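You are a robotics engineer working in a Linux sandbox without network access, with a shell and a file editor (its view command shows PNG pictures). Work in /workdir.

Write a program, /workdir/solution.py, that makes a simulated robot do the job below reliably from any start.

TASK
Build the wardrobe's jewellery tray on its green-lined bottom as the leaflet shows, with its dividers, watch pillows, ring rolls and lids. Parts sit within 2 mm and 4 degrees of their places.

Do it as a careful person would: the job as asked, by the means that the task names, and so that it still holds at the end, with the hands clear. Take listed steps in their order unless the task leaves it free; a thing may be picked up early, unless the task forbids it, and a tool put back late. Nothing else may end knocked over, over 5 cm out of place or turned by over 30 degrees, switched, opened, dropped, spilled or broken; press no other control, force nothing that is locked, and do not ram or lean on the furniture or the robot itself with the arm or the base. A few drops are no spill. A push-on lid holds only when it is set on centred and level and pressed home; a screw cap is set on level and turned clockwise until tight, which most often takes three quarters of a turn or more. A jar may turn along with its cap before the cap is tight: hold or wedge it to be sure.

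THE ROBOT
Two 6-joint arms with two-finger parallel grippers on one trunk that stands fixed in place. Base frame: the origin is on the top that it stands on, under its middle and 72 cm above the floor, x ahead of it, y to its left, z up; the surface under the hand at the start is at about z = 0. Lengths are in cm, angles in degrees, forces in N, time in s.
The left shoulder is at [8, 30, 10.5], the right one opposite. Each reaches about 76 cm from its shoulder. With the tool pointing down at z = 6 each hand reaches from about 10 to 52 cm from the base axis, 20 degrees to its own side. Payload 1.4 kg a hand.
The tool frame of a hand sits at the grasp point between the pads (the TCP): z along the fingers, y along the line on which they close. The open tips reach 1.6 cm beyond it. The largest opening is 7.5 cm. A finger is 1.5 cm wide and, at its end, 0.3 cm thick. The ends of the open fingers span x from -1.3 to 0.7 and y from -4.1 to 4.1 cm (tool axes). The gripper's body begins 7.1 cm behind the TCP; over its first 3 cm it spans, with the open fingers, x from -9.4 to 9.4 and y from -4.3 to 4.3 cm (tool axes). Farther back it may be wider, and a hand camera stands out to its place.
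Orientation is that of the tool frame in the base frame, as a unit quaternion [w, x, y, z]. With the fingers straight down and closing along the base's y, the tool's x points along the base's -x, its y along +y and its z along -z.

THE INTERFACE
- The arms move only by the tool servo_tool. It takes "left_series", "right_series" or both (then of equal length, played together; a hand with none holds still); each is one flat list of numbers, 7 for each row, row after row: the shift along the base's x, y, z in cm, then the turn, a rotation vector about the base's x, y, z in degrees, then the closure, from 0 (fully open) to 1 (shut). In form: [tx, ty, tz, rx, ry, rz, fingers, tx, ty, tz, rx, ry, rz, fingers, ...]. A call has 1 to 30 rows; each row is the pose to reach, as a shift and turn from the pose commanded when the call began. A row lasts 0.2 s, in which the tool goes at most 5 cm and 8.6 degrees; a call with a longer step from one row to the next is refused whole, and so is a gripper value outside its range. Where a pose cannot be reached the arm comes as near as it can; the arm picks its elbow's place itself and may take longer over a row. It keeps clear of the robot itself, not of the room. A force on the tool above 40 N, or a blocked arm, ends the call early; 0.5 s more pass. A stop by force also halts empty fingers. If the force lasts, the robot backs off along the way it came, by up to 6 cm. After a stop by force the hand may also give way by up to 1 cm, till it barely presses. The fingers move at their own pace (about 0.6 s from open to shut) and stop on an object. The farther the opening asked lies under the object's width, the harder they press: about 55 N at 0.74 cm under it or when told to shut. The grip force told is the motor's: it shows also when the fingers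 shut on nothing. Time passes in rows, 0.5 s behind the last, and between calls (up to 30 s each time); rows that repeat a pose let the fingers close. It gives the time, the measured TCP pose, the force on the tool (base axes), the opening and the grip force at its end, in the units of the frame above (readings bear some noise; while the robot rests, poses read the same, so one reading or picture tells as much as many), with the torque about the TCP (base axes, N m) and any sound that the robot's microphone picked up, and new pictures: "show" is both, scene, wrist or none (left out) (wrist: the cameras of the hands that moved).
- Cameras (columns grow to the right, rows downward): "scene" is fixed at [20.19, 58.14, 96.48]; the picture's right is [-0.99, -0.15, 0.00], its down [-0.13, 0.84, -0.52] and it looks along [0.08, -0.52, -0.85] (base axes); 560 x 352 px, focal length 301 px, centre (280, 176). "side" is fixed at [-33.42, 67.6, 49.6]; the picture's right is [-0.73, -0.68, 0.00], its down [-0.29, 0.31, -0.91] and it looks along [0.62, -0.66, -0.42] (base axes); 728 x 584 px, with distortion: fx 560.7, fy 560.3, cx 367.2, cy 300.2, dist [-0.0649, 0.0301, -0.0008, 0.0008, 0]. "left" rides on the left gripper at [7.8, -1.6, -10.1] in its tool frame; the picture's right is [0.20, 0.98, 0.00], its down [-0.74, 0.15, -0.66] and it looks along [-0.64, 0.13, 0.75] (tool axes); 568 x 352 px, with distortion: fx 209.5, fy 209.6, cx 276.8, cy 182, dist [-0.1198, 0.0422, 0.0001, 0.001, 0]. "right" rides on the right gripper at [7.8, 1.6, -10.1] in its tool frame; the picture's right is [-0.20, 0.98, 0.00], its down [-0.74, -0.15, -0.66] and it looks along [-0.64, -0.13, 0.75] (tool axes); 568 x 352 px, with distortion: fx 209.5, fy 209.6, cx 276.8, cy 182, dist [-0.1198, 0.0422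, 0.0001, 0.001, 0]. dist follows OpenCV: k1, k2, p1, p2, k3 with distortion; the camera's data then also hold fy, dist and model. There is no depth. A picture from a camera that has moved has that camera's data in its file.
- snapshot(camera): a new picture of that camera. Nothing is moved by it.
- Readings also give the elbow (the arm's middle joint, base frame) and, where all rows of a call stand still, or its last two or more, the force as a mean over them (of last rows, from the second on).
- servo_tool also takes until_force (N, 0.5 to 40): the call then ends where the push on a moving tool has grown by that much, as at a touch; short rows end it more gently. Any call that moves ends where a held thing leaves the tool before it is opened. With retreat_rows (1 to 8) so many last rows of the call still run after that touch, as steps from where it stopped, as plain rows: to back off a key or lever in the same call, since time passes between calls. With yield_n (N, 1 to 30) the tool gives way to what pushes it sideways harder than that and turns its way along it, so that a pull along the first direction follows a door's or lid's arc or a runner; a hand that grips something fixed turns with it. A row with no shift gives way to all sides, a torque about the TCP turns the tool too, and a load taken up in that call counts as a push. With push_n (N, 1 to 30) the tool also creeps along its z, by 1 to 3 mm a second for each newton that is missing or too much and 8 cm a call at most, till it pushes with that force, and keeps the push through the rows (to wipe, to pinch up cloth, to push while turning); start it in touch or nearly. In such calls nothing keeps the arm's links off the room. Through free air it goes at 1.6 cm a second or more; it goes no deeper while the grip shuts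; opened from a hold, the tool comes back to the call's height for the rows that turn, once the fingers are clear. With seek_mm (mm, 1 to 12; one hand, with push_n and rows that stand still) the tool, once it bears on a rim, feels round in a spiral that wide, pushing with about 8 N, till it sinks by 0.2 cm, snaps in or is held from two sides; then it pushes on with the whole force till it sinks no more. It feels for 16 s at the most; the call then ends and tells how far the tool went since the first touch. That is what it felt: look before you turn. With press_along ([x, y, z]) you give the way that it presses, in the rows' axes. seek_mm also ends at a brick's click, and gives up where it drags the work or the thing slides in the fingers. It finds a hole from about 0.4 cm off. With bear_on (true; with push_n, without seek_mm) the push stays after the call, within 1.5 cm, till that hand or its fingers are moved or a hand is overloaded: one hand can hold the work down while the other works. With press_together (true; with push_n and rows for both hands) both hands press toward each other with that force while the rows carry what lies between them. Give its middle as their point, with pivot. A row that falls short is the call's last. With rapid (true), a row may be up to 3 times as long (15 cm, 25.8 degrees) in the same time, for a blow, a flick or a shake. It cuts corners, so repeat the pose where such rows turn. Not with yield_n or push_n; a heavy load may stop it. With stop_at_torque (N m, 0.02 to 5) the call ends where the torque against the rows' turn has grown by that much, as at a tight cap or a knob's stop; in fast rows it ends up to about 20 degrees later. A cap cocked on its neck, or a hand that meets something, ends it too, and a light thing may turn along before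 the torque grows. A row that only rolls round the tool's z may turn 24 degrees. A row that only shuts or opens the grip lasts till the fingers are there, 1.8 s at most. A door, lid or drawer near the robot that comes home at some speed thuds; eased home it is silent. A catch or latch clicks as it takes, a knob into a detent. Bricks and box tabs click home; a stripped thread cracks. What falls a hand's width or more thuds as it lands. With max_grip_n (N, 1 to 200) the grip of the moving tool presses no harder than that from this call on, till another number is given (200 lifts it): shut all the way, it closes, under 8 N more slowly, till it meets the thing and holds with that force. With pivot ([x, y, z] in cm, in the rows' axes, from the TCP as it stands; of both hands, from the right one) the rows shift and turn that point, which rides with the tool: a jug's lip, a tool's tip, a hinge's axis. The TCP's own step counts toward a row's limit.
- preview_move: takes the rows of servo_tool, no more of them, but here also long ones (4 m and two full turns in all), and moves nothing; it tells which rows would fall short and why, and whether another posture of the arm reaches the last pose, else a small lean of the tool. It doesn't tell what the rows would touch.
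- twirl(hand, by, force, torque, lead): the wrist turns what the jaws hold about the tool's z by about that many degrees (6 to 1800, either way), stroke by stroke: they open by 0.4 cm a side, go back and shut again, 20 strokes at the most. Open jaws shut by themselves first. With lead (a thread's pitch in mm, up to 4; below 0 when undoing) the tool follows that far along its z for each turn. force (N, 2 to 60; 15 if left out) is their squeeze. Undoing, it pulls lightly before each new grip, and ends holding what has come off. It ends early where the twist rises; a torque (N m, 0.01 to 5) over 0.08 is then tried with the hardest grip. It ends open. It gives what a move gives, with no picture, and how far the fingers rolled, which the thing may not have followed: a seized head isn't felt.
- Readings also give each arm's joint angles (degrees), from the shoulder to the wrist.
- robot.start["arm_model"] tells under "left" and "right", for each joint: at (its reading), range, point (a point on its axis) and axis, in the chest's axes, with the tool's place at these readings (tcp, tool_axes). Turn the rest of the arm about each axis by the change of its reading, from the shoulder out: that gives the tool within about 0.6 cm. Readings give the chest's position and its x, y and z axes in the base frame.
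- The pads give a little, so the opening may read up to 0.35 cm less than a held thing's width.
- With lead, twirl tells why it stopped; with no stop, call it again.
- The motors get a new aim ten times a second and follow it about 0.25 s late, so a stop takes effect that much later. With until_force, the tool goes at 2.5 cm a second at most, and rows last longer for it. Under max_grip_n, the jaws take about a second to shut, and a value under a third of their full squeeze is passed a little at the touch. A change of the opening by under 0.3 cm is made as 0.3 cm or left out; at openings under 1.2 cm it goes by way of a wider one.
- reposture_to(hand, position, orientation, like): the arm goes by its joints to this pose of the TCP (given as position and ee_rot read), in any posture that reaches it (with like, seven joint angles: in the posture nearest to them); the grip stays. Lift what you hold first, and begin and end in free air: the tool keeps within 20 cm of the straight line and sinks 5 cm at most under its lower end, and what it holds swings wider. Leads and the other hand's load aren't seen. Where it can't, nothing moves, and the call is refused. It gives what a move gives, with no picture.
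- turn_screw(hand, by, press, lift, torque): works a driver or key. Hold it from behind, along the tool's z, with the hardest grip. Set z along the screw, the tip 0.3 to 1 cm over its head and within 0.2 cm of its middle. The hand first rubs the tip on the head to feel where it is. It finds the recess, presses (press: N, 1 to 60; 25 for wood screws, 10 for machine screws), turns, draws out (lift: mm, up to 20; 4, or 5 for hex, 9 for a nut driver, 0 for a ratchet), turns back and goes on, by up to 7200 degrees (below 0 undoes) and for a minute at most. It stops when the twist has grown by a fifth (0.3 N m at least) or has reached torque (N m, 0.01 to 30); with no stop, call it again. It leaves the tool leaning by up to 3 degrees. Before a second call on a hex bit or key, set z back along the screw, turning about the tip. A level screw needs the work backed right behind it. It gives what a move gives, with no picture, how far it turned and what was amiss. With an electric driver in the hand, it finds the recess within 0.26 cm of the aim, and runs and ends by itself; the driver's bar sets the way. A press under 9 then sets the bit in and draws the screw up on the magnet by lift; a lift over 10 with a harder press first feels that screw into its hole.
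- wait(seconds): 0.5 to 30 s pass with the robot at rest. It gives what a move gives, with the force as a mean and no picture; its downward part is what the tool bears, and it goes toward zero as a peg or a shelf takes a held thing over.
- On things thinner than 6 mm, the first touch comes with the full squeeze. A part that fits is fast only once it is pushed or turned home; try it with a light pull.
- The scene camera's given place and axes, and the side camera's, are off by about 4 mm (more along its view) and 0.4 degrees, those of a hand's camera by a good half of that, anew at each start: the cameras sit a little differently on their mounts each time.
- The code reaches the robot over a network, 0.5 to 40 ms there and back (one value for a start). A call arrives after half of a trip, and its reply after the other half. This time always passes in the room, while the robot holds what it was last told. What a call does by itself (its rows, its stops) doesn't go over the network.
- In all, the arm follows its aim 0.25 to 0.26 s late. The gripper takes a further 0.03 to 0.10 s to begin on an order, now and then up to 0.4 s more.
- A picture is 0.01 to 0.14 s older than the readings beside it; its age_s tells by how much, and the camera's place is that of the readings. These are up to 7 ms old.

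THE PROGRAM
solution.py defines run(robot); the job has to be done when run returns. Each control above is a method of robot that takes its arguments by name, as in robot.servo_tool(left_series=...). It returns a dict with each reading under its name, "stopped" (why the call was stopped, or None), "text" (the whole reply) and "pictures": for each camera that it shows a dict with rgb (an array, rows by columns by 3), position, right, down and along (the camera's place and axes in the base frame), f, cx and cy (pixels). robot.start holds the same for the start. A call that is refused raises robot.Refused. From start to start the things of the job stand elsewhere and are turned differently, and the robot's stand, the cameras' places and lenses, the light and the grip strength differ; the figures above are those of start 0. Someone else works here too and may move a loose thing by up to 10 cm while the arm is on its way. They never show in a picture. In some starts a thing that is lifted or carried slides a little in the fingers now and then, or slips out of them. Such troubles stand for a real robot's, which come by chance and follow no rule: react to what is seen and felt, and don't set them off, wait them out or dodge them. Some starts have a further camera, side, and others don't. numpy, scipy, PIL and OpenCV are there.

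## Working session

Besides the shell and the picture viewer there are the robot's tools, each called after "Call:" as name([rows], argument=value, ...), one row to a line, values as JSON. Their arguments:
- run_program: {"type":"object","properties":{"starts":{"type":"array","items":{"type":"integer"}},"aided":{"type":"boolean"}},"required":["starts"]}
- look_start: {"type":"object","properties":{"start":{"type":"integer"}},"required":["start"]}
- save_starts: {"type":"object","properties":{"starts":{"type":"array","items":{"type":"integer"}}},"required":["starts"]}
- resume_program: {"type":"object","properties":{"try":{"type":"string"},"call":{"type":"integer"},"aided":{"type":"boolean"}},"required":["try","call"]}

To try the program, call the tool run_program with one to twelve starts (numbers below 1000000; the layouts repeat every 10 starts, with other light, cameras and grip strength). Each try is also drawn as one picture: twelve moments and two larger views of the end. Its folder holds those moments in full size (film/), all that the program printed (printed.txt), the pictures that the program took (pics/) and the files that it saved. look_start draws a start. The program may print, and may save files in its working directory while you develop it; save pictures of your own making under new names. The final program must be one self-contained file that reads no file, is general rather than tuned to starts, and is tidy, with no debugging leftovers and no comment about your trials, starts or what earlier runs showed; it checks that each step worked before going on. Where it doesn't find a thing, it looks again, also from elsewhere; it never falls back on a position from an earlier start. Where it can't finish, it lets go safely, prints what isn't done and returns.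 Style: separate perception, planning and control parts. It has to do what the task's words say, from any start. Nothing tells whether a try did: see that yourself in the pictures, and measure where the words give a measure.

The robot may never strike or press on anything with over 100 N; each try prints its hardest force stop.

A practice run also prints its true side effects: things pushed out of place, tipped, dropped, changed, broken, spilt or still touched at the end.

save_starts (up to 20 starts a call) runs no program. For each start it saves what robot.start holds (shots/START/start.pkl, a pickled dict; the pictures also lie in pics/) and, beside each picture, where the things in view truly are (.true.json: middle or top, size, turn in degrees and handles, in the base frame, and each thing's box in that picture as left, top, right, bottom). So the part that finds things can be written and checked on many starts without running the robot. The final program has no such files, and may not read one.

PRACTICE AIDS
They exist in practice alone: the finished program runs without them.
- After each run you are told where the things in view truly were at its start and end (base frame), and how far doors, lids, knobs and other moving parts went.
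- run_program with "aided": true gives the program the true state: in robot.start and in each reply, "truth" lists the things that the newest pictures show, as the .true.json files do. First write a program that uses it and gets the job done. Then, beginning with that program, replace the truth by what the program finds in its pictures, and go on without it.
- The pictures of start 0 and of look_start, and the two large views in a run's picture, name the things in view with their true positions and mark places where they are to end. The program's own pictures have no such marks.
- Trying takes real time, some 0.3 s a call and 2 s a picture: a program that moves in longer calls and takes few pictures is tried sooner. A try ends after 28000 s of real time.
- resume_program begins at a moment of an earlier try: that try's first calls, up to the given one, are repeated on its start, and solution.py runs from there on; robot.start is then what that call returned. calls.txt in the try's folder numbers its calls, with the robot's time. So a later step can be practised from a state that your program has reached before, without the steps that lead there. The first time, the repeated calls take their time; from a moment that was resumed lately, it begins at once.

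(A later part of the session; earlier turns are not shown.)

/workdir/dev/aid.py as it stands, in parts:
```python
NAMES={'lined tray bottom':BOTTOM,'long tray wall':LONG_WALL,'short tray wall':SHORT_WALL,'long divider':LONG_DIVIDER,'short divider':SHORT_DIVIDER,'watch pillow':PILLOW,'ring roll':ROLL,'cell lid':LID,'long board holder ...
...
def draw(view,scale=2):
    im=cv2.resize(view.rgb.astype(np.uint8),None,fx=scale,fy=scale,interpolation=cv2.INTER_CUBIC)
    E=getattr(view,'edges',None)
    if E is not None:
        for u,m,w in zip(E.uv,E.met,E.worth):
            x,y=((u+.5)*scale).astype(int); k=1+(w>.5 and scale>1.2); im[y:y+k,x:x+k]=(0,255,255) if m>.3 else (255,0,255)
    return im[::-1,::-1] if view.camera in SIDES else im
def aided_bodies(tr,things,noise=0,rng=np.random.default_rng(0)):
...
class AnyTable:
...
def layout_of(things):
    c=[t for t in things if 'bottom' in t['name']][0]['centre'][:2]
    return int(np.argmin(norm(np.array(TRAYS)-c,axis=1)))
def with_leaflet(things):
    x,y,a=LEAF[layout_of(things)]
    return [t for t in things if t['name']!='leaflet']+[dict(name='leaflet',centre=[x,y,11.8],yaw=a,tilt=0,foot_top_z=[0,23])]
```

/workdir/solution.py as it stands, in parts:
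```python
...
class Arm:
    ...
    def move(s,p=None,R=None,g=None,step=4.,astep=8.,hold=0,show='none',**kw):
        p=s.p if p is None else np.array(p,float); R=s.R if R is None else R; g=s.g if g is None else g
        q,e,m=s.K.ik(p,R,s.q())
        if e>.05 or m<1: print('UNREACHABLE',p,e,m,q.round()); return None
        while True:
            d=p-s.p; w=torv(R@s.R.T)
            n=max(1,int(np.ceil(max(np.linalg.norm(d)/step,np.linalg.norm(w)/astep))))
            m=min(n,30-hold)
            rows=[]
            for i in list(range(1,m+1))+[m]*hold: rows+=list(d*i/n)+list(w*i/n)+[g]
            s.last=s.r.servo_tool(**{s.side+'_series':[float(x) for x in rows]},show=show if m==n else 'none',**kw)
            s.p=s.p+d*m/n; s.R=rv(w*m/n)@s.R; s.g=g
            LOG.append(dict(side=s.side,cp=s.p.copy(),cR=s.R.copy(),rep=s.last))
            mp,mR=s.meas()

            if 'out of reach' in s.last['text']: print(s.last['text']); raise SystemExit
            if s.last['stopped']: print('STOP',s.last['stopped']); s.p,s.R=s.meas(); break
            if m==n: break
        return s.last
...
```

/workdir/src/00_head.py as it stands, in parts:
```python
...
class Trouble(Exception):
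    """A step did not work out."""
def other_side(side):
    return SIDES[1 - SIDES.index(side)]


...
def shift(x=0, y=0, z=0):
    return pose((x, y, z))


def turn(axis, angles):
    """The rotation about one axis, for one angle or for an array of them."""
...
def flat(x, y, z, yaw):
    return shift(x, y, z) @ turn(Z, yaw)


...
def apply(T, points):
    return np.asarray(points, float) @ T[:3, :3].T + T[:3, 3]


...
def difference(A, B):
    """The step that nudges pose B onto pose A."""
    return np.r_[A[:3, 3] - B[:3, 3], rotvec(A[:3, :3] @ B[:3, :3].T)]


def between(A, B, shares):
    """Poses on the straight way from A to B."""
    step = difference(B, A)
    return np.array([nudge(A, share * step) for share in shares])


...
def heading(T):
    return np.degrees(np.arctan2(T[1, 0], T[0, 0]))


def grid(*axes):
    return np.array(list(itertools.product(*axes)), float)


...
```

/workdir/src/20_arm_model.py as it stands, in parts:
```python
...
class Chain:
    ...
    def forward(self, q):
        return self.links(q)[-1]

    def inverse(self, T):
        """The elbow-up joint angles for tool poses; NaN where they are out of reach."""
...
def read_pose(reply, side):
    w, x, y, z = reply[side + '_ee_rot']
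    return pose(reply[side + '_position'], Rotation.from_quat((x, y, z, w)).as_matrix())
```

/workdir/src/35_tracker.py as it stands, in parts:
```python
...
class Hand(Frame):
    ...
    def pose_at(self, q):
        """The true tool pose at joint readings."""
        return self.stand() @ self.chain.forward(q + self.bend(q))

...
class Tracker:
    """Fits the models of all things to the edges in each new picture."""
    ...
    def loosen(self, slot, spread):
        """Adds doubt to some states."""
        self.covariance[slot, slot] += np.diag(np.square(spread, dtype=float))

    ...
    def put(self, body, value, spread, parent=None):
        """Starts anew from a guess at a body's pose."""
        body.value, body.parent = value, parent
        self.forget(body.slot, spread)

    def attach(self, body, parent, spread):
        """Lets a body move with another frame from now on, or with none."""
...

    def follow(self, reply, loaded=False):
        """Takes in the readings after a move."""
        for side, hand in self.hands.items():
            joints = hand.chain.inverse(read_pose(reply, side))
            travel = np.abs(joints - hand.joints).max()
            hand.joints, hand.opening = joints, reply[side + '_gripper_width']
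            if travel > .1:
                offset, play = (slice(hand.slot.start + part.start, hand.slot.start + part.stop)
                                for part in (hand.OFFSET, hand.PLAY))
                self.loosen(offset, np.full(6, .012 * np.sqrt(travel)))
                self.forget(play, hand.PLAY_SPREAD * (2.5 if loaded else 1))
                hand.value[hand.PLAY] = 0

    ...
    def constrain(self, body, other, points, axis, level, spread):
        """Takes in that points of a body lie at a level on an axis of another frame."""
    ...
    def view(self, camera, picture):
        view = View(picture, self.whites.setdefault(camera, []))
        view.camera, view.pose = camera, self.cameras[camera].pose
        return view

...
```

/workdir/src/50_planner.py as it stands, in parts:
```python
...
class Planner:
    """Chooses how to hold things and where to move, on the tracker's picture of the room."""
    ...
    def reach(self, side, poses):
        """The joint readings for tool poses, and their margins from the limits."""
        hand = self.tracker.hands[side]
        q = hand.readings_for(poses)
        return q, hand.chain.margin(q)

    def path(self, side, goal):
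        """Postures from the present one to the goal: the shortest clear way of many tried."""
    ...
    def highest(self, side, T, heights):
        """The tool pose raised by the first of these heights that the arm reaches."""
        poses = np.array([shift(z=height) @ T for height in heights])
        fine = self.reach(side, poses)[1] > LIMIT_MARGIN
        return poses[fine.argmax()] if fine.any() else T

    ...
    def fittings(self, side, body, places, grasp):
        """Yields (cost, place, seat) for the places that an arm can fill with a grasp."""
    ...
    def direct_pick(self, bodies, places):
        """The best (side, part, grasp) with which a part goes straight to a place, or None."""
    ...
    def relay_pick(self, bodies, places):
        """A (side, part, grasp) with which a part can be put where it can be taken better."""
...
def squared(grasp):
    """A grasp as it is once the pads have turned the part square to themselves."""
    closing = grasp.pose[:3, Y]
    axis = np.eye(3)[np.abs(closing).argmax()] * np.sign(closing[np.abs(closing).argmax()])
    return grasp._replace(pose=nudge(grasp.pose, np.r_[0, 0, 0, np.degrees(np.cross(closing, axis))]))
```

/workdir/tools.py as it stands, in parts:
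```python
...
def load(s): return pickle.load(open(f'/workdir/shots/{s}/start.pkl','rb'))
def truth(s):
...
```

```bash
cd /workdir; cat > src/60_arm.py <<'EOF'


# ======================================================================================
# Control: one arm
# ======================================================================================

ROW_SHIFT, ROW_TURN = 4.3, 7.5      # the longest step from one row to the next

# Shaking the joints by this much from row to row frees them from their friction.
SHAKE = np.array([.6, 1.4, -1.4, .9, .8, .8])


def row_lengths(poses, start):
    """How far poses are from a start, in longest rows."""
    turns = Rotation.from_matrix(poses[:, :3, :3] @ start[:3, :3].T).magnitude()
    return np.maximum(norm(poses[:, :3, 3] - start[:3, 3], axis=1) / ROW_SHIFT,
                      np.degrees(turns) / ROW_TURN)


class Arm:
    """Moves a tool to where it truly has to be, and looks through its camera."""

    def __init__(self, robot, planner, side):
        self.robot, self.planner, self.side = robot, planner, side
        self.tracker, self.hand = planner.tracker, planner.tracker.hands[side]
        self.commanded, self.opening = read_pose(robot.start, side), self.hand.opening

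    def posture(self):
        """The posture last commanded."""
        return self.hand.chain.inverse(self.commanded)

    def play(self, postures, loaded=False, **options):
        """Runs through postures, a row for each or more where it takes that."""
        poses, last = [], self.commanded
        for T in self.hand.chain.forward(postures):
            count = int(row_lengths(T[None], last)[0] - 1e-3) + 1
            poses += list(between(last, T, np.linspace(0, 1, count + 1)[1:]))
            last = T
        closure = float(np.clip(1 - self.opening / FULL_OPENING, 0, 1))
        while poses:
            steps = np.array([difference(T, self.commanded) for T in poses[:30]])
            steps = steps[np.cumsum(norm(steps[:, 3:], axis=1) > 120) == 0]
            rows = np.c_[steps, np.full(len(steps), closure)].ravel().tolist()
            reply = self.robot.servo_tool(**{self.side + '_series': rows}, show='none', **options)
            self.tracker.follow(reply, loaded)
            self.commanded, poses = poses[len(steps) - 1], poses[len(steps):]
            if reply['stopped'] or 'out of reach' in reply['text']:
                self.commanded = read_pose(reply, self.side)
                raise Trouble(f'the {self.side} arm was stopped: {reply["stopped"] or "out of reach"}')

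    def postures_for(self, poses):
        q, margin = self.planner.reach(self.side, np.asarray(poses))
        if margin.min() < .3:
            raise Trouble(f'the {self.side} arm does not reach')
        return q

    def travel(self, goal):
        """Goes to a posture by a clear way."""
        way = self.planner.path(self.side, goal)
        poses, last, stops = self.hand.chain.forward(way), self.commanded, []
        while not stops or stops[-1] < len(way) - 1:
            first = stops[-1] + 1 if stops else 0
            pace = min(1, .3 + .25 * len(stops), .3 + .06 * (len(way) - first))
            within = np.cumsum(row_lengths(poses[first:], last) > pace) == 0
            stops.append(first + max(0, within.sum() - 1))
            last = poses[stops[-1]]
        self.play(way[stops])

    def travel_to(self, T):
        self.travel(self.postures_for(T))

    def lead(self, poses, shake=(1, .25), loaded=False):
        """Leads the tool through poses, a row for each, with the joints shaken loose."""
        q = self.postures_for(poses)
        swings = np.linspace(*shake, len(q)) * (-1) ** np.arange(len(q))
        limits = self.hand.chain.limits + (.2, -.2)
        self.play(np.vstack([np.clip(q + np.outer(swings, SHAKE), *limits.T), q[-1]]), loaded)

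    def aim(self):
        """The true pose that the last command stands for."""
        return self.hand.pose_at(self.posture())

    def ease_to(self, T, pace=.8, settle=9, **options):
        """Goes straight to a pose, by so many cm a row, and settles there."""
        step = difference(T, self.aim())
        count = 1 + int(max(norm(step[:3]), norm(step[3:]) / 4) / pace)
        shares = np.r_[np.linspace(0, 1, count + 1)[1:], np.ones(settle)]
        self.lead(between(self.aim(), T, shares), **options)

    def grip(self, opening, **options):
        self.opening = opening
        self.play([self.posture()] * 4, **options)

    def look(self):
        picture = self.robot.snapshot(camera=self.side)['pictures'][self.side]
        return self.tracker.observe(self.tracker.view(self.side, picture))
EOF
cat > src/70_job.py <<'EOF'


# ======================================================================================
# Control: the job
# ======================================================================================

GRIP_FORCE = {ROLL: 12, PILLOW: 12}
MATES = {SHORT_WALL: LONG_WALL, LONG_DIVIDER: SHORT_WALL, SHORT_DIVIDER: LONG_WALL}


class Builder:
    """Takes parts, carries them and fits them."""

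    def __init__(self, robot):
        self.robot, self.tracker = robot, Tracker(robot.start)
        self.planner = Planner(self.tracker)
        self.arms = {side: Arm(robot, self.planner, side) for side in SIDES}

    @property
    def tray(self):
        return self.planner.tray

    def park(self, side):
        arm, rest = self.arms[side], self.planner.rest(side)
        if np.abs(arm.hand.joints - rest).max() > 5:
            arm.travel(rest)

    # ---------------------------------------------------------------- taking and letting go

    def confirm(self, arm, body):
        """Makes sure that a body is where it is thought to be, in the hand's picture."""
        self.tracker.loosen(body.slot, [.4, .4, .02, .3, .3, 2.5])
        if arm.look()[body].poor:
            raise Trouble(f'the {body.kind} is not where it was')

    def take(self, arm, body, grasp):
        arm.opening = min(grasp.opening, FULL_OPENING)
        before = grasp.pose @ shift(z=-grasp.depth)
        arm.travel_to(self.planner.highest(arm.side, body.pose @ before, (5, 3.5, 2, 1)))
        self.confirm(arm, body)
        for goal, tolerance in ((before, .4), (grasp.pose, .15)):
            for _ in range(3):
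                arm.ease_to(body.pose @ goal, settle=6)
                arm.look()
                if norm(difference(body.pose @ goal, arm.hand.pose)[:2]) < tolerance:
                    break
        self.close_on(arm, body, grasp)
        arm.ease_to(self.planner.highest(arm.side, arm.aim(), (4.5, 3.5, 2.2)), settle=1)
        self.check_hold(arm, body)

    def close_on(self, arm, body, grasp):
        arm.grip(0, max_grip_n=GRIP_FORCE.get(body.kind, 200))
        if abs(arm.hand.opening - grasp.width + .15) > (.9 if body.kind in GRIP_FORCE else .35):
            raise Trouble(f'the fingers missed the {body.kind}')
        self.tracker.attach(body, arm.hand, [.1, .5, .1, 5, 1, .5 if body.kind == LID else 4])
        between_pads = apply(squared(grasp).pose, [(0, 0, 2), (-4, 0, -2), (4, 0, -2)])
        if body.kind == LID:
            between_pads = [(0, 0, 0), (0, 0, 4)]
        self.tracker.constrain(body, arm.hand, between_pads, Y, 0, .08 if body.kind in GRIP_FORCE else .015)

    def check_hold(self, arm, body, slip=.15):
        """Looks how a part lies between the fingers now."""
        self.tracker.let_slip(body, slip)
        if arm.hand.opening < .25 or arm.look()[body].poor:
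            raise Trouble(f'the {body.kind} has slipped')

    def let_go(self, arm, body, parent, spare=1.):
        arm.grip(arm.hand.opening + spare)
        self.tracker.attach(body, parent, [.1, .1, .2, 1, 1, 1])

    def withdraw(self, arm, distance):
        back = arm.aim() @ shift(z=-distance)
        arm.ease_to(back, settle=1)

    # ---------------------------------------------------------------- fitting

    def true_seat(self, body, seat):
        """A seat in the base frame, moved to where the grooves for it have come to be."""
        mates = [b for b in self.tracker.bodies if b.kind == MATES.get(body.kind) and b.place is not None]
        if mates:
            ends = apply(seat, grid(np.array([-.5, .5]) * body.shape.size[X], (0,), (ENTRY[body.kind],)))
            mates = [min(mates, key=lambda b: norm(b.place[:3, 3] - end)) for end in ends]
            a, b = (apply(m.value @ inv(m.place), end) for m, end in zip(mates, ends))
            seat = flat(*(a + b)[:2] / 2, seat[Z, 3], np.degrees(np.arctan2(*(b - a)[1::-1])))
        return self.tray.pose @ seat

    def fit_board(self, arm, body, seat):
        near = np.sign(body.value[X, X])
        half = PINS[-1, X] if body.kind == LONG_WALL else body.shape.size[X] / 2
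        entry = ENTRY[body.kind]

        def tool(depths, along=0, across=(0, 0)):
            """The tool pose at which the near and the far end are so deep in, and so far aside."""
            tilt, yaw = (np.degrees(np.arcsin(near * (a - b) / 2 / half)) for a, b in (depths, across))
            part = shift(near * (half + along), across[0], entry - depths[0]) @ turn(Z, yaw) \
                @ turn(Y, tilt) @ shift(-near * half)
            return self.true_seat(body, seat) @ part @ inv(body.value)

        def ends():
            points = apply(inv(self.true_seat(body, seat)) @ body.pose, [(near * half, 0, 0), (-near * half, 0, 0)])
            return np.c_[near * points[:, X] - (half, -half), points[:, Y], entry - points[:, Z]]

        short = 0 if body.kind == LONG_WALL else -.15
        arm.travel_to(self.planner.highest(arm.side, tool((-1.3, -2.3), short), (2, 1)))
        self.check_hold(arm, body)
        note('above', ends())
        for attempt in range(6):
            for _ in range(2 if attempt == 0 else 1):
                arm.ease_to(tool((-.5, -1.5), short))
                self.check_hold(arm, body, .01)
                note('hover', ends())
            t = np.linspace(0, 1, 24)
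            wiggle = (.06 + .04 * attempt) * np.sin(t * 4 * np.pi) * (t > .2)
            depth = np.interp(t, (0, .2, 1), (-.5, .1, .75))
            arm.lead([tool((d, d - 1.), short, (w, w)) for d, w in zip(depth, wiggle)], (.7, .4), True)
            self.check_hold(arm, body, .03)
            note('near', ends())
            if ends()[0, Z] > .25:
                break
        else:
            raise Trouble(f'the {body.kind} does not go in')
        for attempt in range(6):
            t = np.linspace(0, 1, 28)
            wiggle = (.1 + .06 * attempt) * np.sin(t * 4 * np.pi) * (t > .2)
            depth = np.interp(t, (0, .2, .35, 1), (-.4, -.4, .1, .8))
            along = np.interp(t, (0, .15, .7, 1), (short, .05, .05, 0)) * (body.kind != LONG_WALL)
            arm.lead([tool((.7, d), a, (0, w)) for d, w, a in zip(depth, wiggle, along)], (.7, .4), True)
            self.check_hold(arm, body, .05)
            note('far', ends())
            if ends()[:, Z].min() > .25:
                break
        else:
            raise Trouble(f'the {body.kind} does not go in')
        for attempt in range(4):
            depth = np.r_[np.linspace(ends()[:, Z].min(), entry + .4, 6 + int(4 * entry)), [entry + .4] * 4]
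            arm.lead([tool((d, d)) for d in depth], (.7, .5), True)
            self.check_hold(arm, body, .05)
            note('down', ends())
            if ends()[:, Z].min() > entry - .2:
                break

    def fit_block(self, arm, body, seat):
        entry, release = ENTRY[body.kind], RELEASE.get(body.kind, 0)

        def tool(height, x=0, y=0):
            return self.tray.pose @ seat @ shift(x, y, height) @ inv(body.value)

        def error():
            return difference(inv(self.tray.pose @ seat) @ body.pose, np.eye(4))

        arm.travel_to(self.planner.highest(arm.side, tool(entry + 1.3), (2, 1)))
        self.check_hold(arm, body)
        for attempt in range(6):
            for _ in range(2 if attempt == 0 else 1):
                arm.ease_to(tool(entry + .5))
                self.check_hold(arm, body, .01)
                note('hover', error())
            t = np.linspace(0, 1, 28)
            size = (.04 + .04 * attempt) * np.sin(np.pi * t)
            heights = np.interp(t, (0, .9), (entry + .5, release - .3))
            arm.lead([tool(h, s * np.sin(a), s * np.cos(a)) for h, s, a in zip(heights, size, t * 8 * np.pi)], (.7, .4), True)
            self.check_hold(arm, body, .03)
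            note('down', error())
            if error()[Z] < release + .15:
                break

    def fit(self, arm, body, place, seat):
        (self.fit_board if body.kind in BOARDS else self.fit_block)(arm, body, seat)
        arm.ease_to(arm.hand.pose, settle=3, shake=(.4, .2))
        self.let_go(arm, body, self.tray)
        body.place = seat
        if body.kind in RELEASE:
            self.tracker.put(body, seat, [.1, .1, .5, 3, 3, 2], self.tray)
        self.withdraw(arm, 3.5)
        arm.look()
        note('placed', difference(body.value, seat))

    def build(self):
        for kind, places in PLACES.items():
            while True:
                fitted = [b for b in self.tracker.bodies if b.kind == kind and b.place is not None]
                free = [p for p in places if all(norm(p[:3, 3] - b.place[:3, 3]) > .1 for b in fitted)]
                if not free:
                    break
                checkpoint(self)
                loose = [b for b in self.tracker.bodies if b.kind == kind and b.place is None]
                pick = self.planner.direct_pick(loose, free)
                side, body, grasp = pick or self.planner.relay_pick(loose, free)
                note(kind, side, bool(pick), body.middle)
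                self.park(other_side(side))
                arm = self.arms[side]
                self.take(arm, body, grasp)
                held = grasp._replace(pose=inv(body.value))
                if pick:
                    _, place, seat = next(self.planner.fittings(side, body, free, held))
                    self.fit(arm, body, place, seat)
                else:
                    spot = self.planner.spot(side, body, held, free)
                    arm.travel_to(self.planner.highest(side, spot @ held.pose, (5, 3.5, 2.2)))
                    self.check_hold(arm, body)
                    arm.ease_to(shift(z=-.2) @ spot @ inv(body.value), pace=.4, settle=5)
                    self.let_go(arm, body, None, 2)
                    self.withdraw(arm, grasp.depth)
                    arm.look()
EOF
python - <<'EOF'
import re
p='/workdir/src/35_tracker.py'; s=open(p).read()
s=s.replace('''    def follow(self, reply''','''    def let_slip(self, body, amount):
        """Adds the doubt that a held part has slid along the pads or swung between them."""
        ways = np.c_[np.eye(6)[:, (X, Z)], 6 * np.r_[np.radians(np.cross((0, 1, 0), body.value[:3, 3])),
                                                     0, 1, 0]]
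        self.covariance[body.slot, body.slot] += amount ** 2 * ways @ ways.T

    def follow(self, reply''')
open(p,'w').write(s)
EOF
cat > dev/hooks.py <<'EOF'

# ---- development hooks
import pickle, time, os, sys, traceback
np.set_printoptions(linewidth=200,precision=2,suppress=True)
DEV=SimpleNamespace(calls=0,t=0,log=open('log.txt','w',buffering=1),views=0,t0=time.time(),truth=None,rec=[],last=None)
def note(*a):
    print('[%d|%d|%.0f]'%(DEV.calls,DEV.views,DEV.t),*[(' '.join('%.2f'%v for v in x.ravel()) if isinstance(x,np.ndarray) else x) for x in a],file=DEV.log)
class Spy:
    def __init__(s,r): s.r=r; s.start=r.start; s.Refused=r.Refused
    def __getattr__(s,n):
        f=getattr(s.r,n)
        def g(**k):
            DEV.calls+=1; rep=f(**k); DEV.t=rep.get('t',DEV.t); DEV.last=rep
            if rep.get('truth'): DEV.truth=rep['truth']
            if rep.get('stopped') or any(w in rep['text'] for w in ('out of reach','thud','sound','heard')): note('REPLY',rep['text'][:400].replace('\n',' | '))
            return rep
        return g
_observe=Tracker.observe
def observe(self,view):
    sup=_observe(self,view); DEV.views+=1
    os.makedirs('v',exist_ok=True); im=np.ascontiguousarray(draw(view,1.5)[...,::-1])
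    cv2.putText(im,'%d c%d %s'%(DEV.views,DEV.calls,view.camera),(30,20),0,.6,(0,255,255),2); cv2.imwrite('v/%03d.jpg'%DEV.views,im)
    held=[b for b in self.bodies if isinstance(b.parent,Hand)]
    if VERBOSE: note('  view',view.camera,'H',*['%d/%.2f'%sup[b] for b in held],'|',*['%s%.1f'%(b.kind[0]+b.kind.split()[-1][0],s.share) for b,s in sup.items() if s.expected>12 and b not in held])
    return sup
Tracker.observe=observe
class P(pickle.Pickler):
    def persistent_id(s,o):
        if isinstance(o,Spy): return 'robot'
        if isinstance(o,Shape): return next(k for k,v in SHAPES.items() if v is o)
        if isinstance(o,type) and globals().get(o.__name__) is o and o.__module__==Tracker.__module__: return 'class:'+o.__name__
class U(pickle.Unpickler):
    def persistent_load(s,k): return DEV.robot if k=='robot' else globals()[k[6:]] if k.startswith('class:') else SHAPES[k]
def checkpoint(b):
    os.makedirs('cp',exist_ok=True)
    with open('cp/%04d.pkl'%DEV.calls,'wb') as f: P(f).dump((b,DEV.calls,DEV.views))
    note('CHECKPOINT %.0fs'%(time.time()-DEV.t0))
def restore(path):
    b,DEV.calls,DEV.views=U(open(path,'rb')).load(); return b
def show_truth(b):
    for t in DEV.truth or []:
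        c=np.array(t['centre']); k=NAMES.get(t['name'])
        if k in KIT and norm(c-b.tray.middle)<16: note('   true',k,apply(inv(b.tray.pose),c),'yaw %.1f'%((t['yaw']-heading(b.tray.pose)+45)%90-45),'tilt',t['tilt'])
EOF
cat > dev/run_aided.py <<'EOF'
VERBOSE=True
def run(robot):
    DEV.robot=robot=Spy(robot)
    if RESUME: b=restore(RESUME)
    else:
        b=Builder(robot); things=robot.start['truth']
        aided_bodies(b.tracker,with_leaflet(things+ALLTRUE[layout_of(things)]))
        b.planner.tray=[x for x in b.tracker.bodies if x.kind==BOTTOM][0]; b.planner.bare_table=AnyTable()
        for c,p in robot.start['pictures'].items(): b.tracker.observe(b.tracker.view(c,p))
    try: b.build()
    except Exception: note(traceback.format_exc()[-900:])
    show_truth(b); note('END %.0fs'%(time.time()-DEV.t0))
EOF
cat > build.py <<'EOF'
import sys,glob; sys.path.insert(0,'/workdir')
src=''.join(open(f).read() for f in sorted(glob.glob('/workdir/src/[0-9]*.py')))
if len(sys.argv)>1:
    from tools import truth
    keep=('name','centre','yaw','tilt','foot_top_z')
    src+='\nALLTRUE=%r\n'%{s:[{k:t[k] for k in keep} for t in truth(s)+truth(s+10)] for s in range(10)}
    src+='RESUME=%r\n'%(sys.argv[2] if len(sys.argv)>2 else None)
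    src+=open('/workdir/dev/aid.py').read()+open('/workdir/dev/hooks.py').read()+open('/workdir/dev/%s.py'%sys.argv[1]).read()
compile(src,'solution.py','exec'); open('/workdir/solution.py','w').write(src)
EOF
python build.py run_aided
```

```text
(no output)
```

Call:
run_program(starts=[0], aided=true)

```text
start 0: the program ran to its end; ended at 275 s after 129 calls; force stops 0; side effects: none; picture: runs/009_start0/film.png
truly, at the start (base frame, cm): lined tray bottom middle [24.9, -1.6, 1.2], turned -160.0 degrees; long tray wall middle [22.2, 34.3, 3.2], turned -83.0 degrees; short tray wall middle [27.6, -24.2, 3.2], turned -179.0 degrees; long divider middle [31.1, 35.4, 2.7], turned -83.0 degrees; short divider middle [27.7, -33.2, 2.7], turned 1.0 degrees; watch pillow middle [55.3, 31.2, 1.9], turned -100.0 degrees; ring roll middle [29.1, -53.5, 1.6], turned -97.0 degrees; cell lid middle [42.7, -24.0, 1.3], turned -95.0 degrees; long tray wall middle [26.6, 34.9, 3.2], turned 97.0 degrees; short tray wall middle [27.6, -28.7, 3.2], turned 1.0 degrees; long divider middle [35.6, 36.0, 2.7], turned -83.0 degrees; short divider middle [27.7, -37.7, 2.7], turned 1.0 degrees; watch pillow middle [53.1, 7.4, 1.9], turned 46.0 degrees; ring roll middle [34.7, -51.8, 1.6], turned -85.0 degrees; cell lid middle [41.3, -45.9, 1.3], turned 100.0 degrees; long board holder middle [28.9, 35.1, 1.1], turned -83.0 degrees
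truly, at the end (base frame, cm): lined tray bottom middle [24.9, -1.6, 1.2], turned -160.0 degrees; long tray wall middle [21.7, 6.8, 3.5], turned -160.0 degrees; short tray wall middle [13.2, -5.9, 3.5], turned -70.0 degrees; long divider middle [31.1, 35.4, 2.7], turned -83.0 degrees; short divider middle [27.7, -33.2, 2.7], turned 1.0 degrees; watch pillow middle [55.3, 31.2, 1.9], turned -100.0 degrees; ring roll middle [29.1, -53.5, 1.6], turned -97.0 degrees; cell lid middle [42.7, -24.0, 1.3], turned -95.0 degrees; long tray wall middle [28.0, -9.9, 3.5], turned 20.0 degrees; short tray wall middle [36.5, 2.7, 3.5], turned 110.0 degrees; long divider middle [23.8, 1.1, 3.0], turned -160.0 degrees; short divider middle [27.7, -37.7, 2.7], turned 1.0 degrees; watch pillow middle [53.1, 7.4, 1.9], turned 46.0 degrees; ring roll middle [34.7, -51.8, 1.6], turned -85.0 degrees; cell lid middle [41.3, -45.9, 1.3], turned 100.0 degrees; short board holder middle [27.7, -31.0, 1.1], turned -89.0 degrees
```

```bash
cd /workdir; d=$(ls -d runs/* | tail -1); ls $d | head -20; head -100 $d/log.txt | cut -c1-200
```

```text
calls.txt
cp
film
film.png
log.txt
pics
printed.txt
solution.py
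v
[0|1|0]   view scene H | bb0.9 lw0.9 sw0.9 wp0.7 ll0.8 lw0.9 sd0.8 lh0.9 sh0.6
[0|2|0]   view right H | bb0.9 sw0.9 sd0.8 rr1.0 ll0.9 sw0.9 sd0.9 wp0.9 rr0.9 ll0.9 sh0.7
[0|3|0]   view left H | bb0.9 ld0.9 wp0.9 ld1.0 wp0.9 lh0.8
[0|4|0]   view side H | bb0.8 lw1.0 sw0.9 ld0.9 wp0.9 rr0.9 ll0.8 lw0.9 sw0.7 ld0.7 rr0.8 ll0.7 lh0.7 sh0.7
[0|4|0] CHECKPOINT 1s
[0|4|0] long wall left True 22.17 34.25 3.15
[3|5|10]   view left H | lw0.9 ld0.9 lw0.9 ld1.0 lh0.7
[5|6|13]   view left H | lw0.9 ld0.9 lw0.9 ld1.0 lh0.7
[7|7|16]   view left H | lw0.8 ld1.0 lw0.8 ld1.0 lh0.7
[10|8|20]   view left H 69/0.88 | ld0.9 lw0.9 ld1.0 lh0.7
[12|9|27]   view left H 54/0.88 | bb1.0 lw0.9 lh0.8
[12|9|27] above -0.07 -0.37 -3.44 -0.04 -0.72 -4.31
[14|10|31]   view left H 50/0.83 | bb1.0 lw1.0 lh0.7
[14|10|31] hover 0.02 -0.06 -0.37 0.05 -0.14 -1.31
[16|11|34]   view left H 51/0.79 | bb1.0 lw0.9 lh0.8
[16|11|34] hover 0.05 -0.23 -0.28 0.07 -0.30 -1.21
[18|12|40]   view left H 51/0.79 | bb1.0 lw0.9 lh0.8
[18|12|40] near -0.02 -0.04 0.60 0.01 -0.06 -0.39
[20|13|46]   view left H 51/0.83 | bb1.0 lw0.9 lh0.7
[20|13|46] far -0.01 -0.04 0.74 -0.01 -0.02 0.65
[22|14|50]   view left H 50/0.87 | bb1.0 lw0.9 lh0.7
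[22|14|50] down -0.00 -0.00 1.13 -0.00 0.03 1.11
[26|15|56]   view left H | bb1.0 lw0.9 lw0.9 lh0.7
[26|15|56] placed -0.00 -0.02 -0.08 0.16 -0.10 -0.12
[26|15|56] CHECKPOINT 55s
[26|15|56] long wall left True 26.61 34.86 3.15
[28|16|60]   view left H | ld0.9 lw0.8 ld0.9 lh0.7
[30|17|64]   view left H | ld0.9 lw0.8 ld0.9 lh0.7
[32|18|66]   view left H | ld0.8 lw0.8 ld1.0 lh0.6
[35|19|70]   view left H 75/0.90 | ld0.9 ld1.0 lh0.7
[37|20|76]   view left H 51/0.86 | bb1.0 lw1.0 sw0.9 ld0.9 ll0.9 sw0.9 ld0.8 lh0.7 sh0.6
[37|20|76] above -0.18 0.26 -3.55 -0.16 0.39 -4.43
[39|21|80]   view left H 47/0.80 | bb1.0 lw1.0 sw0.8 ld0.9 ll0.9 sw0.7 ld0.8 lh0.7 sh0.7
[39|21|80] hover -0.04 0.11 0.03 -0.01 0.16 -0.91
[41|22|84]   view left H 45/0.81 | bb1.0 lw1.0 sw0.9 ld0.9 ll0.9 sw0.7 ld0.8 lh0.7 sh0.7
[41|22|84] hover 0.08 0.16 -0.08 0.11 0.14 -1.04
[43|23|90]   view left H 45/0.77 | bb1.0 lw1.0 sw0.9 ld0.8 ll0.9 sw0.8 ld0.8 lh0.7 sh0.7
[43|23|90] near 0.02 0.06 0.62 0.04 0.00 -0.32
[45|24|96]   view left H 44/0.78 | bb1.0 lw1.0 sw0.9 ld0.9 ll0.9 sw0.8 ld0.9 lh0.7 sh0.8
[45|24|96] far 0.03 0.06 0.76 0.03 -0.01 0.75
[47|25|100]   view left H 45/0.73 | bb1.0 lw1.0 sw0.9 ld0.9 ll0.9 sw0.8 ld0.9 lh0.8 sh0.8
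[47|25|100] down -0.01 0.02 0.91 -0.01 -0.02 0.86
[51|26|106]   view left H | bb1.0 lw1.0 sw0.9 ld0.8 ll0.9 lw0.9 sw0.9 ld0.8 lh0.7 sh0.6
[51|26|106] placed -0.02 -0.04 0.11 0.38 0.24 -0.16
[51|26|106] CHECKPOINT 115s
[51|26|106] short wall right True 27.60 -24.25 3.11
[54|27|116]   view right H | bb1.0 sw0.8 sd0.9 rr0.5 ll0.9 lw0.9 sw0.9 sd0.7 wp0.9 rr0.8 ll0.8 sh0.6
[56|28|120]   view right H | bb1.0 sw0.8 sd0.8 rr0.7 ll0.9 lw0.9 sw0.8 sd0.5 wp0.6 rr0.8 ll0.7 sh0.6
[58|29|123]   view right H | bb0.9 sw0.7 sd0.9 rr0.9 ll0.9 lw1.0 sw0.7 sd0.7 wp0.9 rr0.8 ll0.6 sh0.6
[61|30|127]   view right H 70/0.90 | bb1.0 sd0.8 rr0.7 lw0.9 sw0.9 sd0.5 wp0.7 rr0.9 ll0.7 sh0.6
[63|31|132]   view right H 66/0.56 | bb0.9 lw0.9 wp0.5 lw0.8 ld0.6 wp0.9 lh0.8
[63|31|132] above 0.58 0.51 -2.92 0.60 0.78 -3.72
[65|32|136]   view right H 49/0.77 | bb1.0 lw0.9 wp0.6 lw0.8 lh0.9
[65|32|136] hover -0.10 -0.01 -0.44 -0.07 -0.01 -1.36
[67|33|139]   view right H 49/0.79 | bb0.9 lw1.0 wp0.5 lw0.8 ld0.5 lh0.8
[67|33|139] hover -0.13 0.00 -0.37 -0.11 -0.00 -1.30
[69|34|145]   view right H 49/0.81 | bb1.0 lw0.9 wp0.6 lw0.9 lh0.9
[69|34|145] near -0.21 0.02 0.64 -0.18 0.01 -0.39
[71|35|152]   view right H 49/0.80 | bb0.9 lw0.9 wp0.6 lw0.9
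[71|35|152] far -0.18 0.10 0.96 -0.18 0.05 0.92
[73|36|158]   view right H 44/0.86 | bb1.0 lw0.9 wp0.8 lw0.8 ld0.8
[73|36|158] down -0.17 -0.05 4.88 -0.17 0.02 4.68
[77|37|164]   view right H | bb1.0 lw0.9 sw0.9 wp0.8 lw0.9 lh0.9
[77|37|164] placed -0.05 -0.21 -0.22 -0.96 -0.40 0.05
[77|37|164] CHECKPOINT 189s
[77|37|164] short wall right True 27.61 -28.75 3.14
[79|38|169]   view right H | bb1.0 sd0.8 rr0.7 ll0.9 lw0.9 sw0.9 sd0.6 wp0.6 rr0.8 ll0.7 sh0.7
[81|39|173]   view right H | bb1.0 sd0.8 rr0.7 lw0.9 sw0.8 sd0.5 wp0.5 rr0.8 ll0.9 sh0.7
[83|40|176]   view right H | sd0.9 rr0.7 lw0.9 sw0.8 sd0.7 wp0.4 rr0.8 ll0.7 sh0.6
[86|41|180]   view right H 80/0.87 | bb1.0 sd0.9 rr0.7 ll0.9 lw1.0 sd0.6 wp0.8 rr0.8 ll0.8 sh0.6
[88|42|186]   view right H 59/0.93 | bb1.0 lw1.0 sw0.9 wp0.6 lw0.9 wp0.9
[88|42|186] above 0.24 0.09 -3.44 0.27 -0.15 -4.40
[90|43|189]   view right H 55/0.92 | bb1.0 lw1.0 sw0.9 wp0.8 lw0.9 wp0.9
[90|43|189] hover -0.10 0.08 -0.13 -0.07 0.01 -1.02
[92|44|192]   view right H 56/0.94 | bb1.0 lw1.0 sw0.9 wp0.5 lw0.9 wp0.6
[92|44|192] hover -0.07 0.16 -0.06 -0.05 0.14 -0.97
[94|45|198]   view right H 52/0.93 | bb1.0 lw1.0 sw0.9 wp0.8 lw0.8 wp0.9
[94|45|198] near -0.13 -0.04 0.92 -0.10 -0.06 0.01
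[96|46|205]   view right H 54/0.92 | bb1.0 lw1.0 sw0.9 wp0.9 lw0.9 wp0.9
[96|46|205] far -0.12 -0.07 0.63 -0.12 -0.05 0.55
[98|47|212]   view right H 37/0.89 | bb0.9 lw1.0 wp0.7 lw0.8 wp0.7
[98|47|212] down -0.09 -0.04 4.72 -0.09 -0.02 4.78
[102|48|217]   view right H | bb0.9 lw1.0 sw0.9 wp0.7 lw0.8 sw0.9 wp0.9
[102|48|217] placed 0.03 -0.10 -0.16 -0.02 -0.16 0.05
[102|48|217] CHECKPOINT 258s
[102|48|217] long divider left True 35.41 36.26 2.69
[106|49|227]   view left H | ld0.9 wp0.9 ld0.9 lh0.8
[108|50|231]   view left H | ld0.7 wp0.9 ld0.8 lh0.8
[110|51|234]   view left H | ld0.9 wp0.6 ld0.8 lh0.6
[113|52|238]   view left H 30/0.85 | ld0.9 wp0.9 lh0.8
[115|53|242]   view left H 56/0.77 | bb0.7 lw0.9 sw0.8 ld0.9 ll0.9 lw0.9 sw0.8 lh0.8 sh0.8
[115|53|242] above -0.20 -0.17 -3.31 -0.18 -0.35 -4.14
[117|54|246]   view left H 55/0.78 | bb0.6 lw0.9 sw0.9 ld0.9 ll0.9 lw0.8 sw0.7 lh0.7 sh0.7
[117|54|246] hover -0.15 -0.14 -0.38 -0.14 -0.16 -1.35
[119|55|249]   view left H 55/0.60 | bb0.7 lw0.9 sw0.9 ld0.9 ll0.9 lw0.8 sw0.7 lh0.7 sh0.7
[119|55|249] hover -0.16 -0.23 -0.38 -0.14 -0.21 -1.33
[121|56|255]   view left H 52/0.83 | bb0.6 lw0.9 sw0.8 ld0.9 ll0.9 lw0.8 sw0.8 lh0.7 sh0.7
[121|56|255] near -0.16 -0.06 0.68 -0.14 -0.06 -0.32
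[123|57|262]   view left H 52/0.88 | bb0.6 lw0.9 sw0.9 ld0.9 ll0.9 lw0.8 sw0.6 lh0.7 sh0.7
[123|57|262] far -0.04 -0.03 0.52 -0.04 -0.01 0.43
```

```bash
cd /workdir; d=$(ls -d runs/* | tail -1); tail -n +101 $d/log.txt | cut -c1-200; head -5 $d/calls.txt | cut -c1-200; sed -n 14,18p $d/calls.txt | cut -c1-150
```

```text
[125|58|269]   view left H 40/0.93 | bb0.7 lw0.9 sw0.9 ld0.9 ll0.9 lw0.8 lh0.7
[125|58|269] down -0.06 -0.03 4.60 -0.06 0.04 4.57
[129|59|275]   view left H | bb0.7 lw0.9 sw0.8 ld0.9 ll0.9 lw0.9 sw0.8 ld0.9 lh0.8
[129|59|275] placed -0.04 -0.02 -0.14 -0.28 0.13 -0.12
[129|59|275] CHECKPOINT 325s
[129|59|275] Traceback (most recent call last):
  File "solution.py", line 1582, in run
    try: b.build()
         ~~~~~~~^^
  File "solution.py", line 1474, in build
    side, body, grasp = pick or self.planner.relay_pick(loose, free)
    ^^^^^^^^^^^^^^^^^
TypeError: cannot unpack non-iterable NoneType object

[129|59|275]    true bottom -0.05 0.08 0.80 yaw -0.5 tilt 0
[129|59|275]    true long wall 0.02 -8.92 3.07 yaw -0.5 tilt 0
[129|59|275]    true short wall 12.42 0.01 3.08 yaw -0.5 tilt 0
[129|59|275]    true long wall -0.05 8.93 3.13 yaw -0.5 tilt 0
[129|59|275]    true short wall -12.42 0.10 3.12 yaw -0.5 tilt 0
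[129|59|275]    true long divider 0.04 -2.84 2.59 yaw -0.5 tilt 0
[129|59|275] END 325s
1 4.9 s servo_tool
2 9.5 s servo_tool
3 9.5 s snapshot
4 13.1 s servo_tool
5 13.1 s snapshot
14 30.7 s snapshot
15 33.8 s servo_tool
16 33.8 s snapshot
17 39.6 s servo_tool
18 39.6 s snapshot
```

```bash
cd /workdir; cat > dev/v.py <<'EOF'
import sys,glob,cv2,numpy as np
d=sorted(glob.glob('/workdir/runs/*'))[-1] if sys.argv[1]=='-' else glob.glob('/workdir/runs/%s*'%sys.argv[1])[0]
ims=[cv2.imread('%s/v/%03d.jpg'%(d,int(k))) for k in sys.argv[2:]]
h,w=max(i.shape[0] for i in ims),max(i.shape[1] for i in ims); cols=1 if len(ims)==1 else 2
S=np.zeros(((len(ims)+cols-1)//cols*h,cols*w,3),np.uint8)
for k,i in enumerate(ims): S[k//cols*h:k//cols*h+i.shape[0],k%cols*w:k%cols*w+i.shape[1]]=i
cv2.imwrite('/workdir/tmp/a.png',S)
EOF
python dev/v.py - 11 33 55 58
```

```text
(no output)
```

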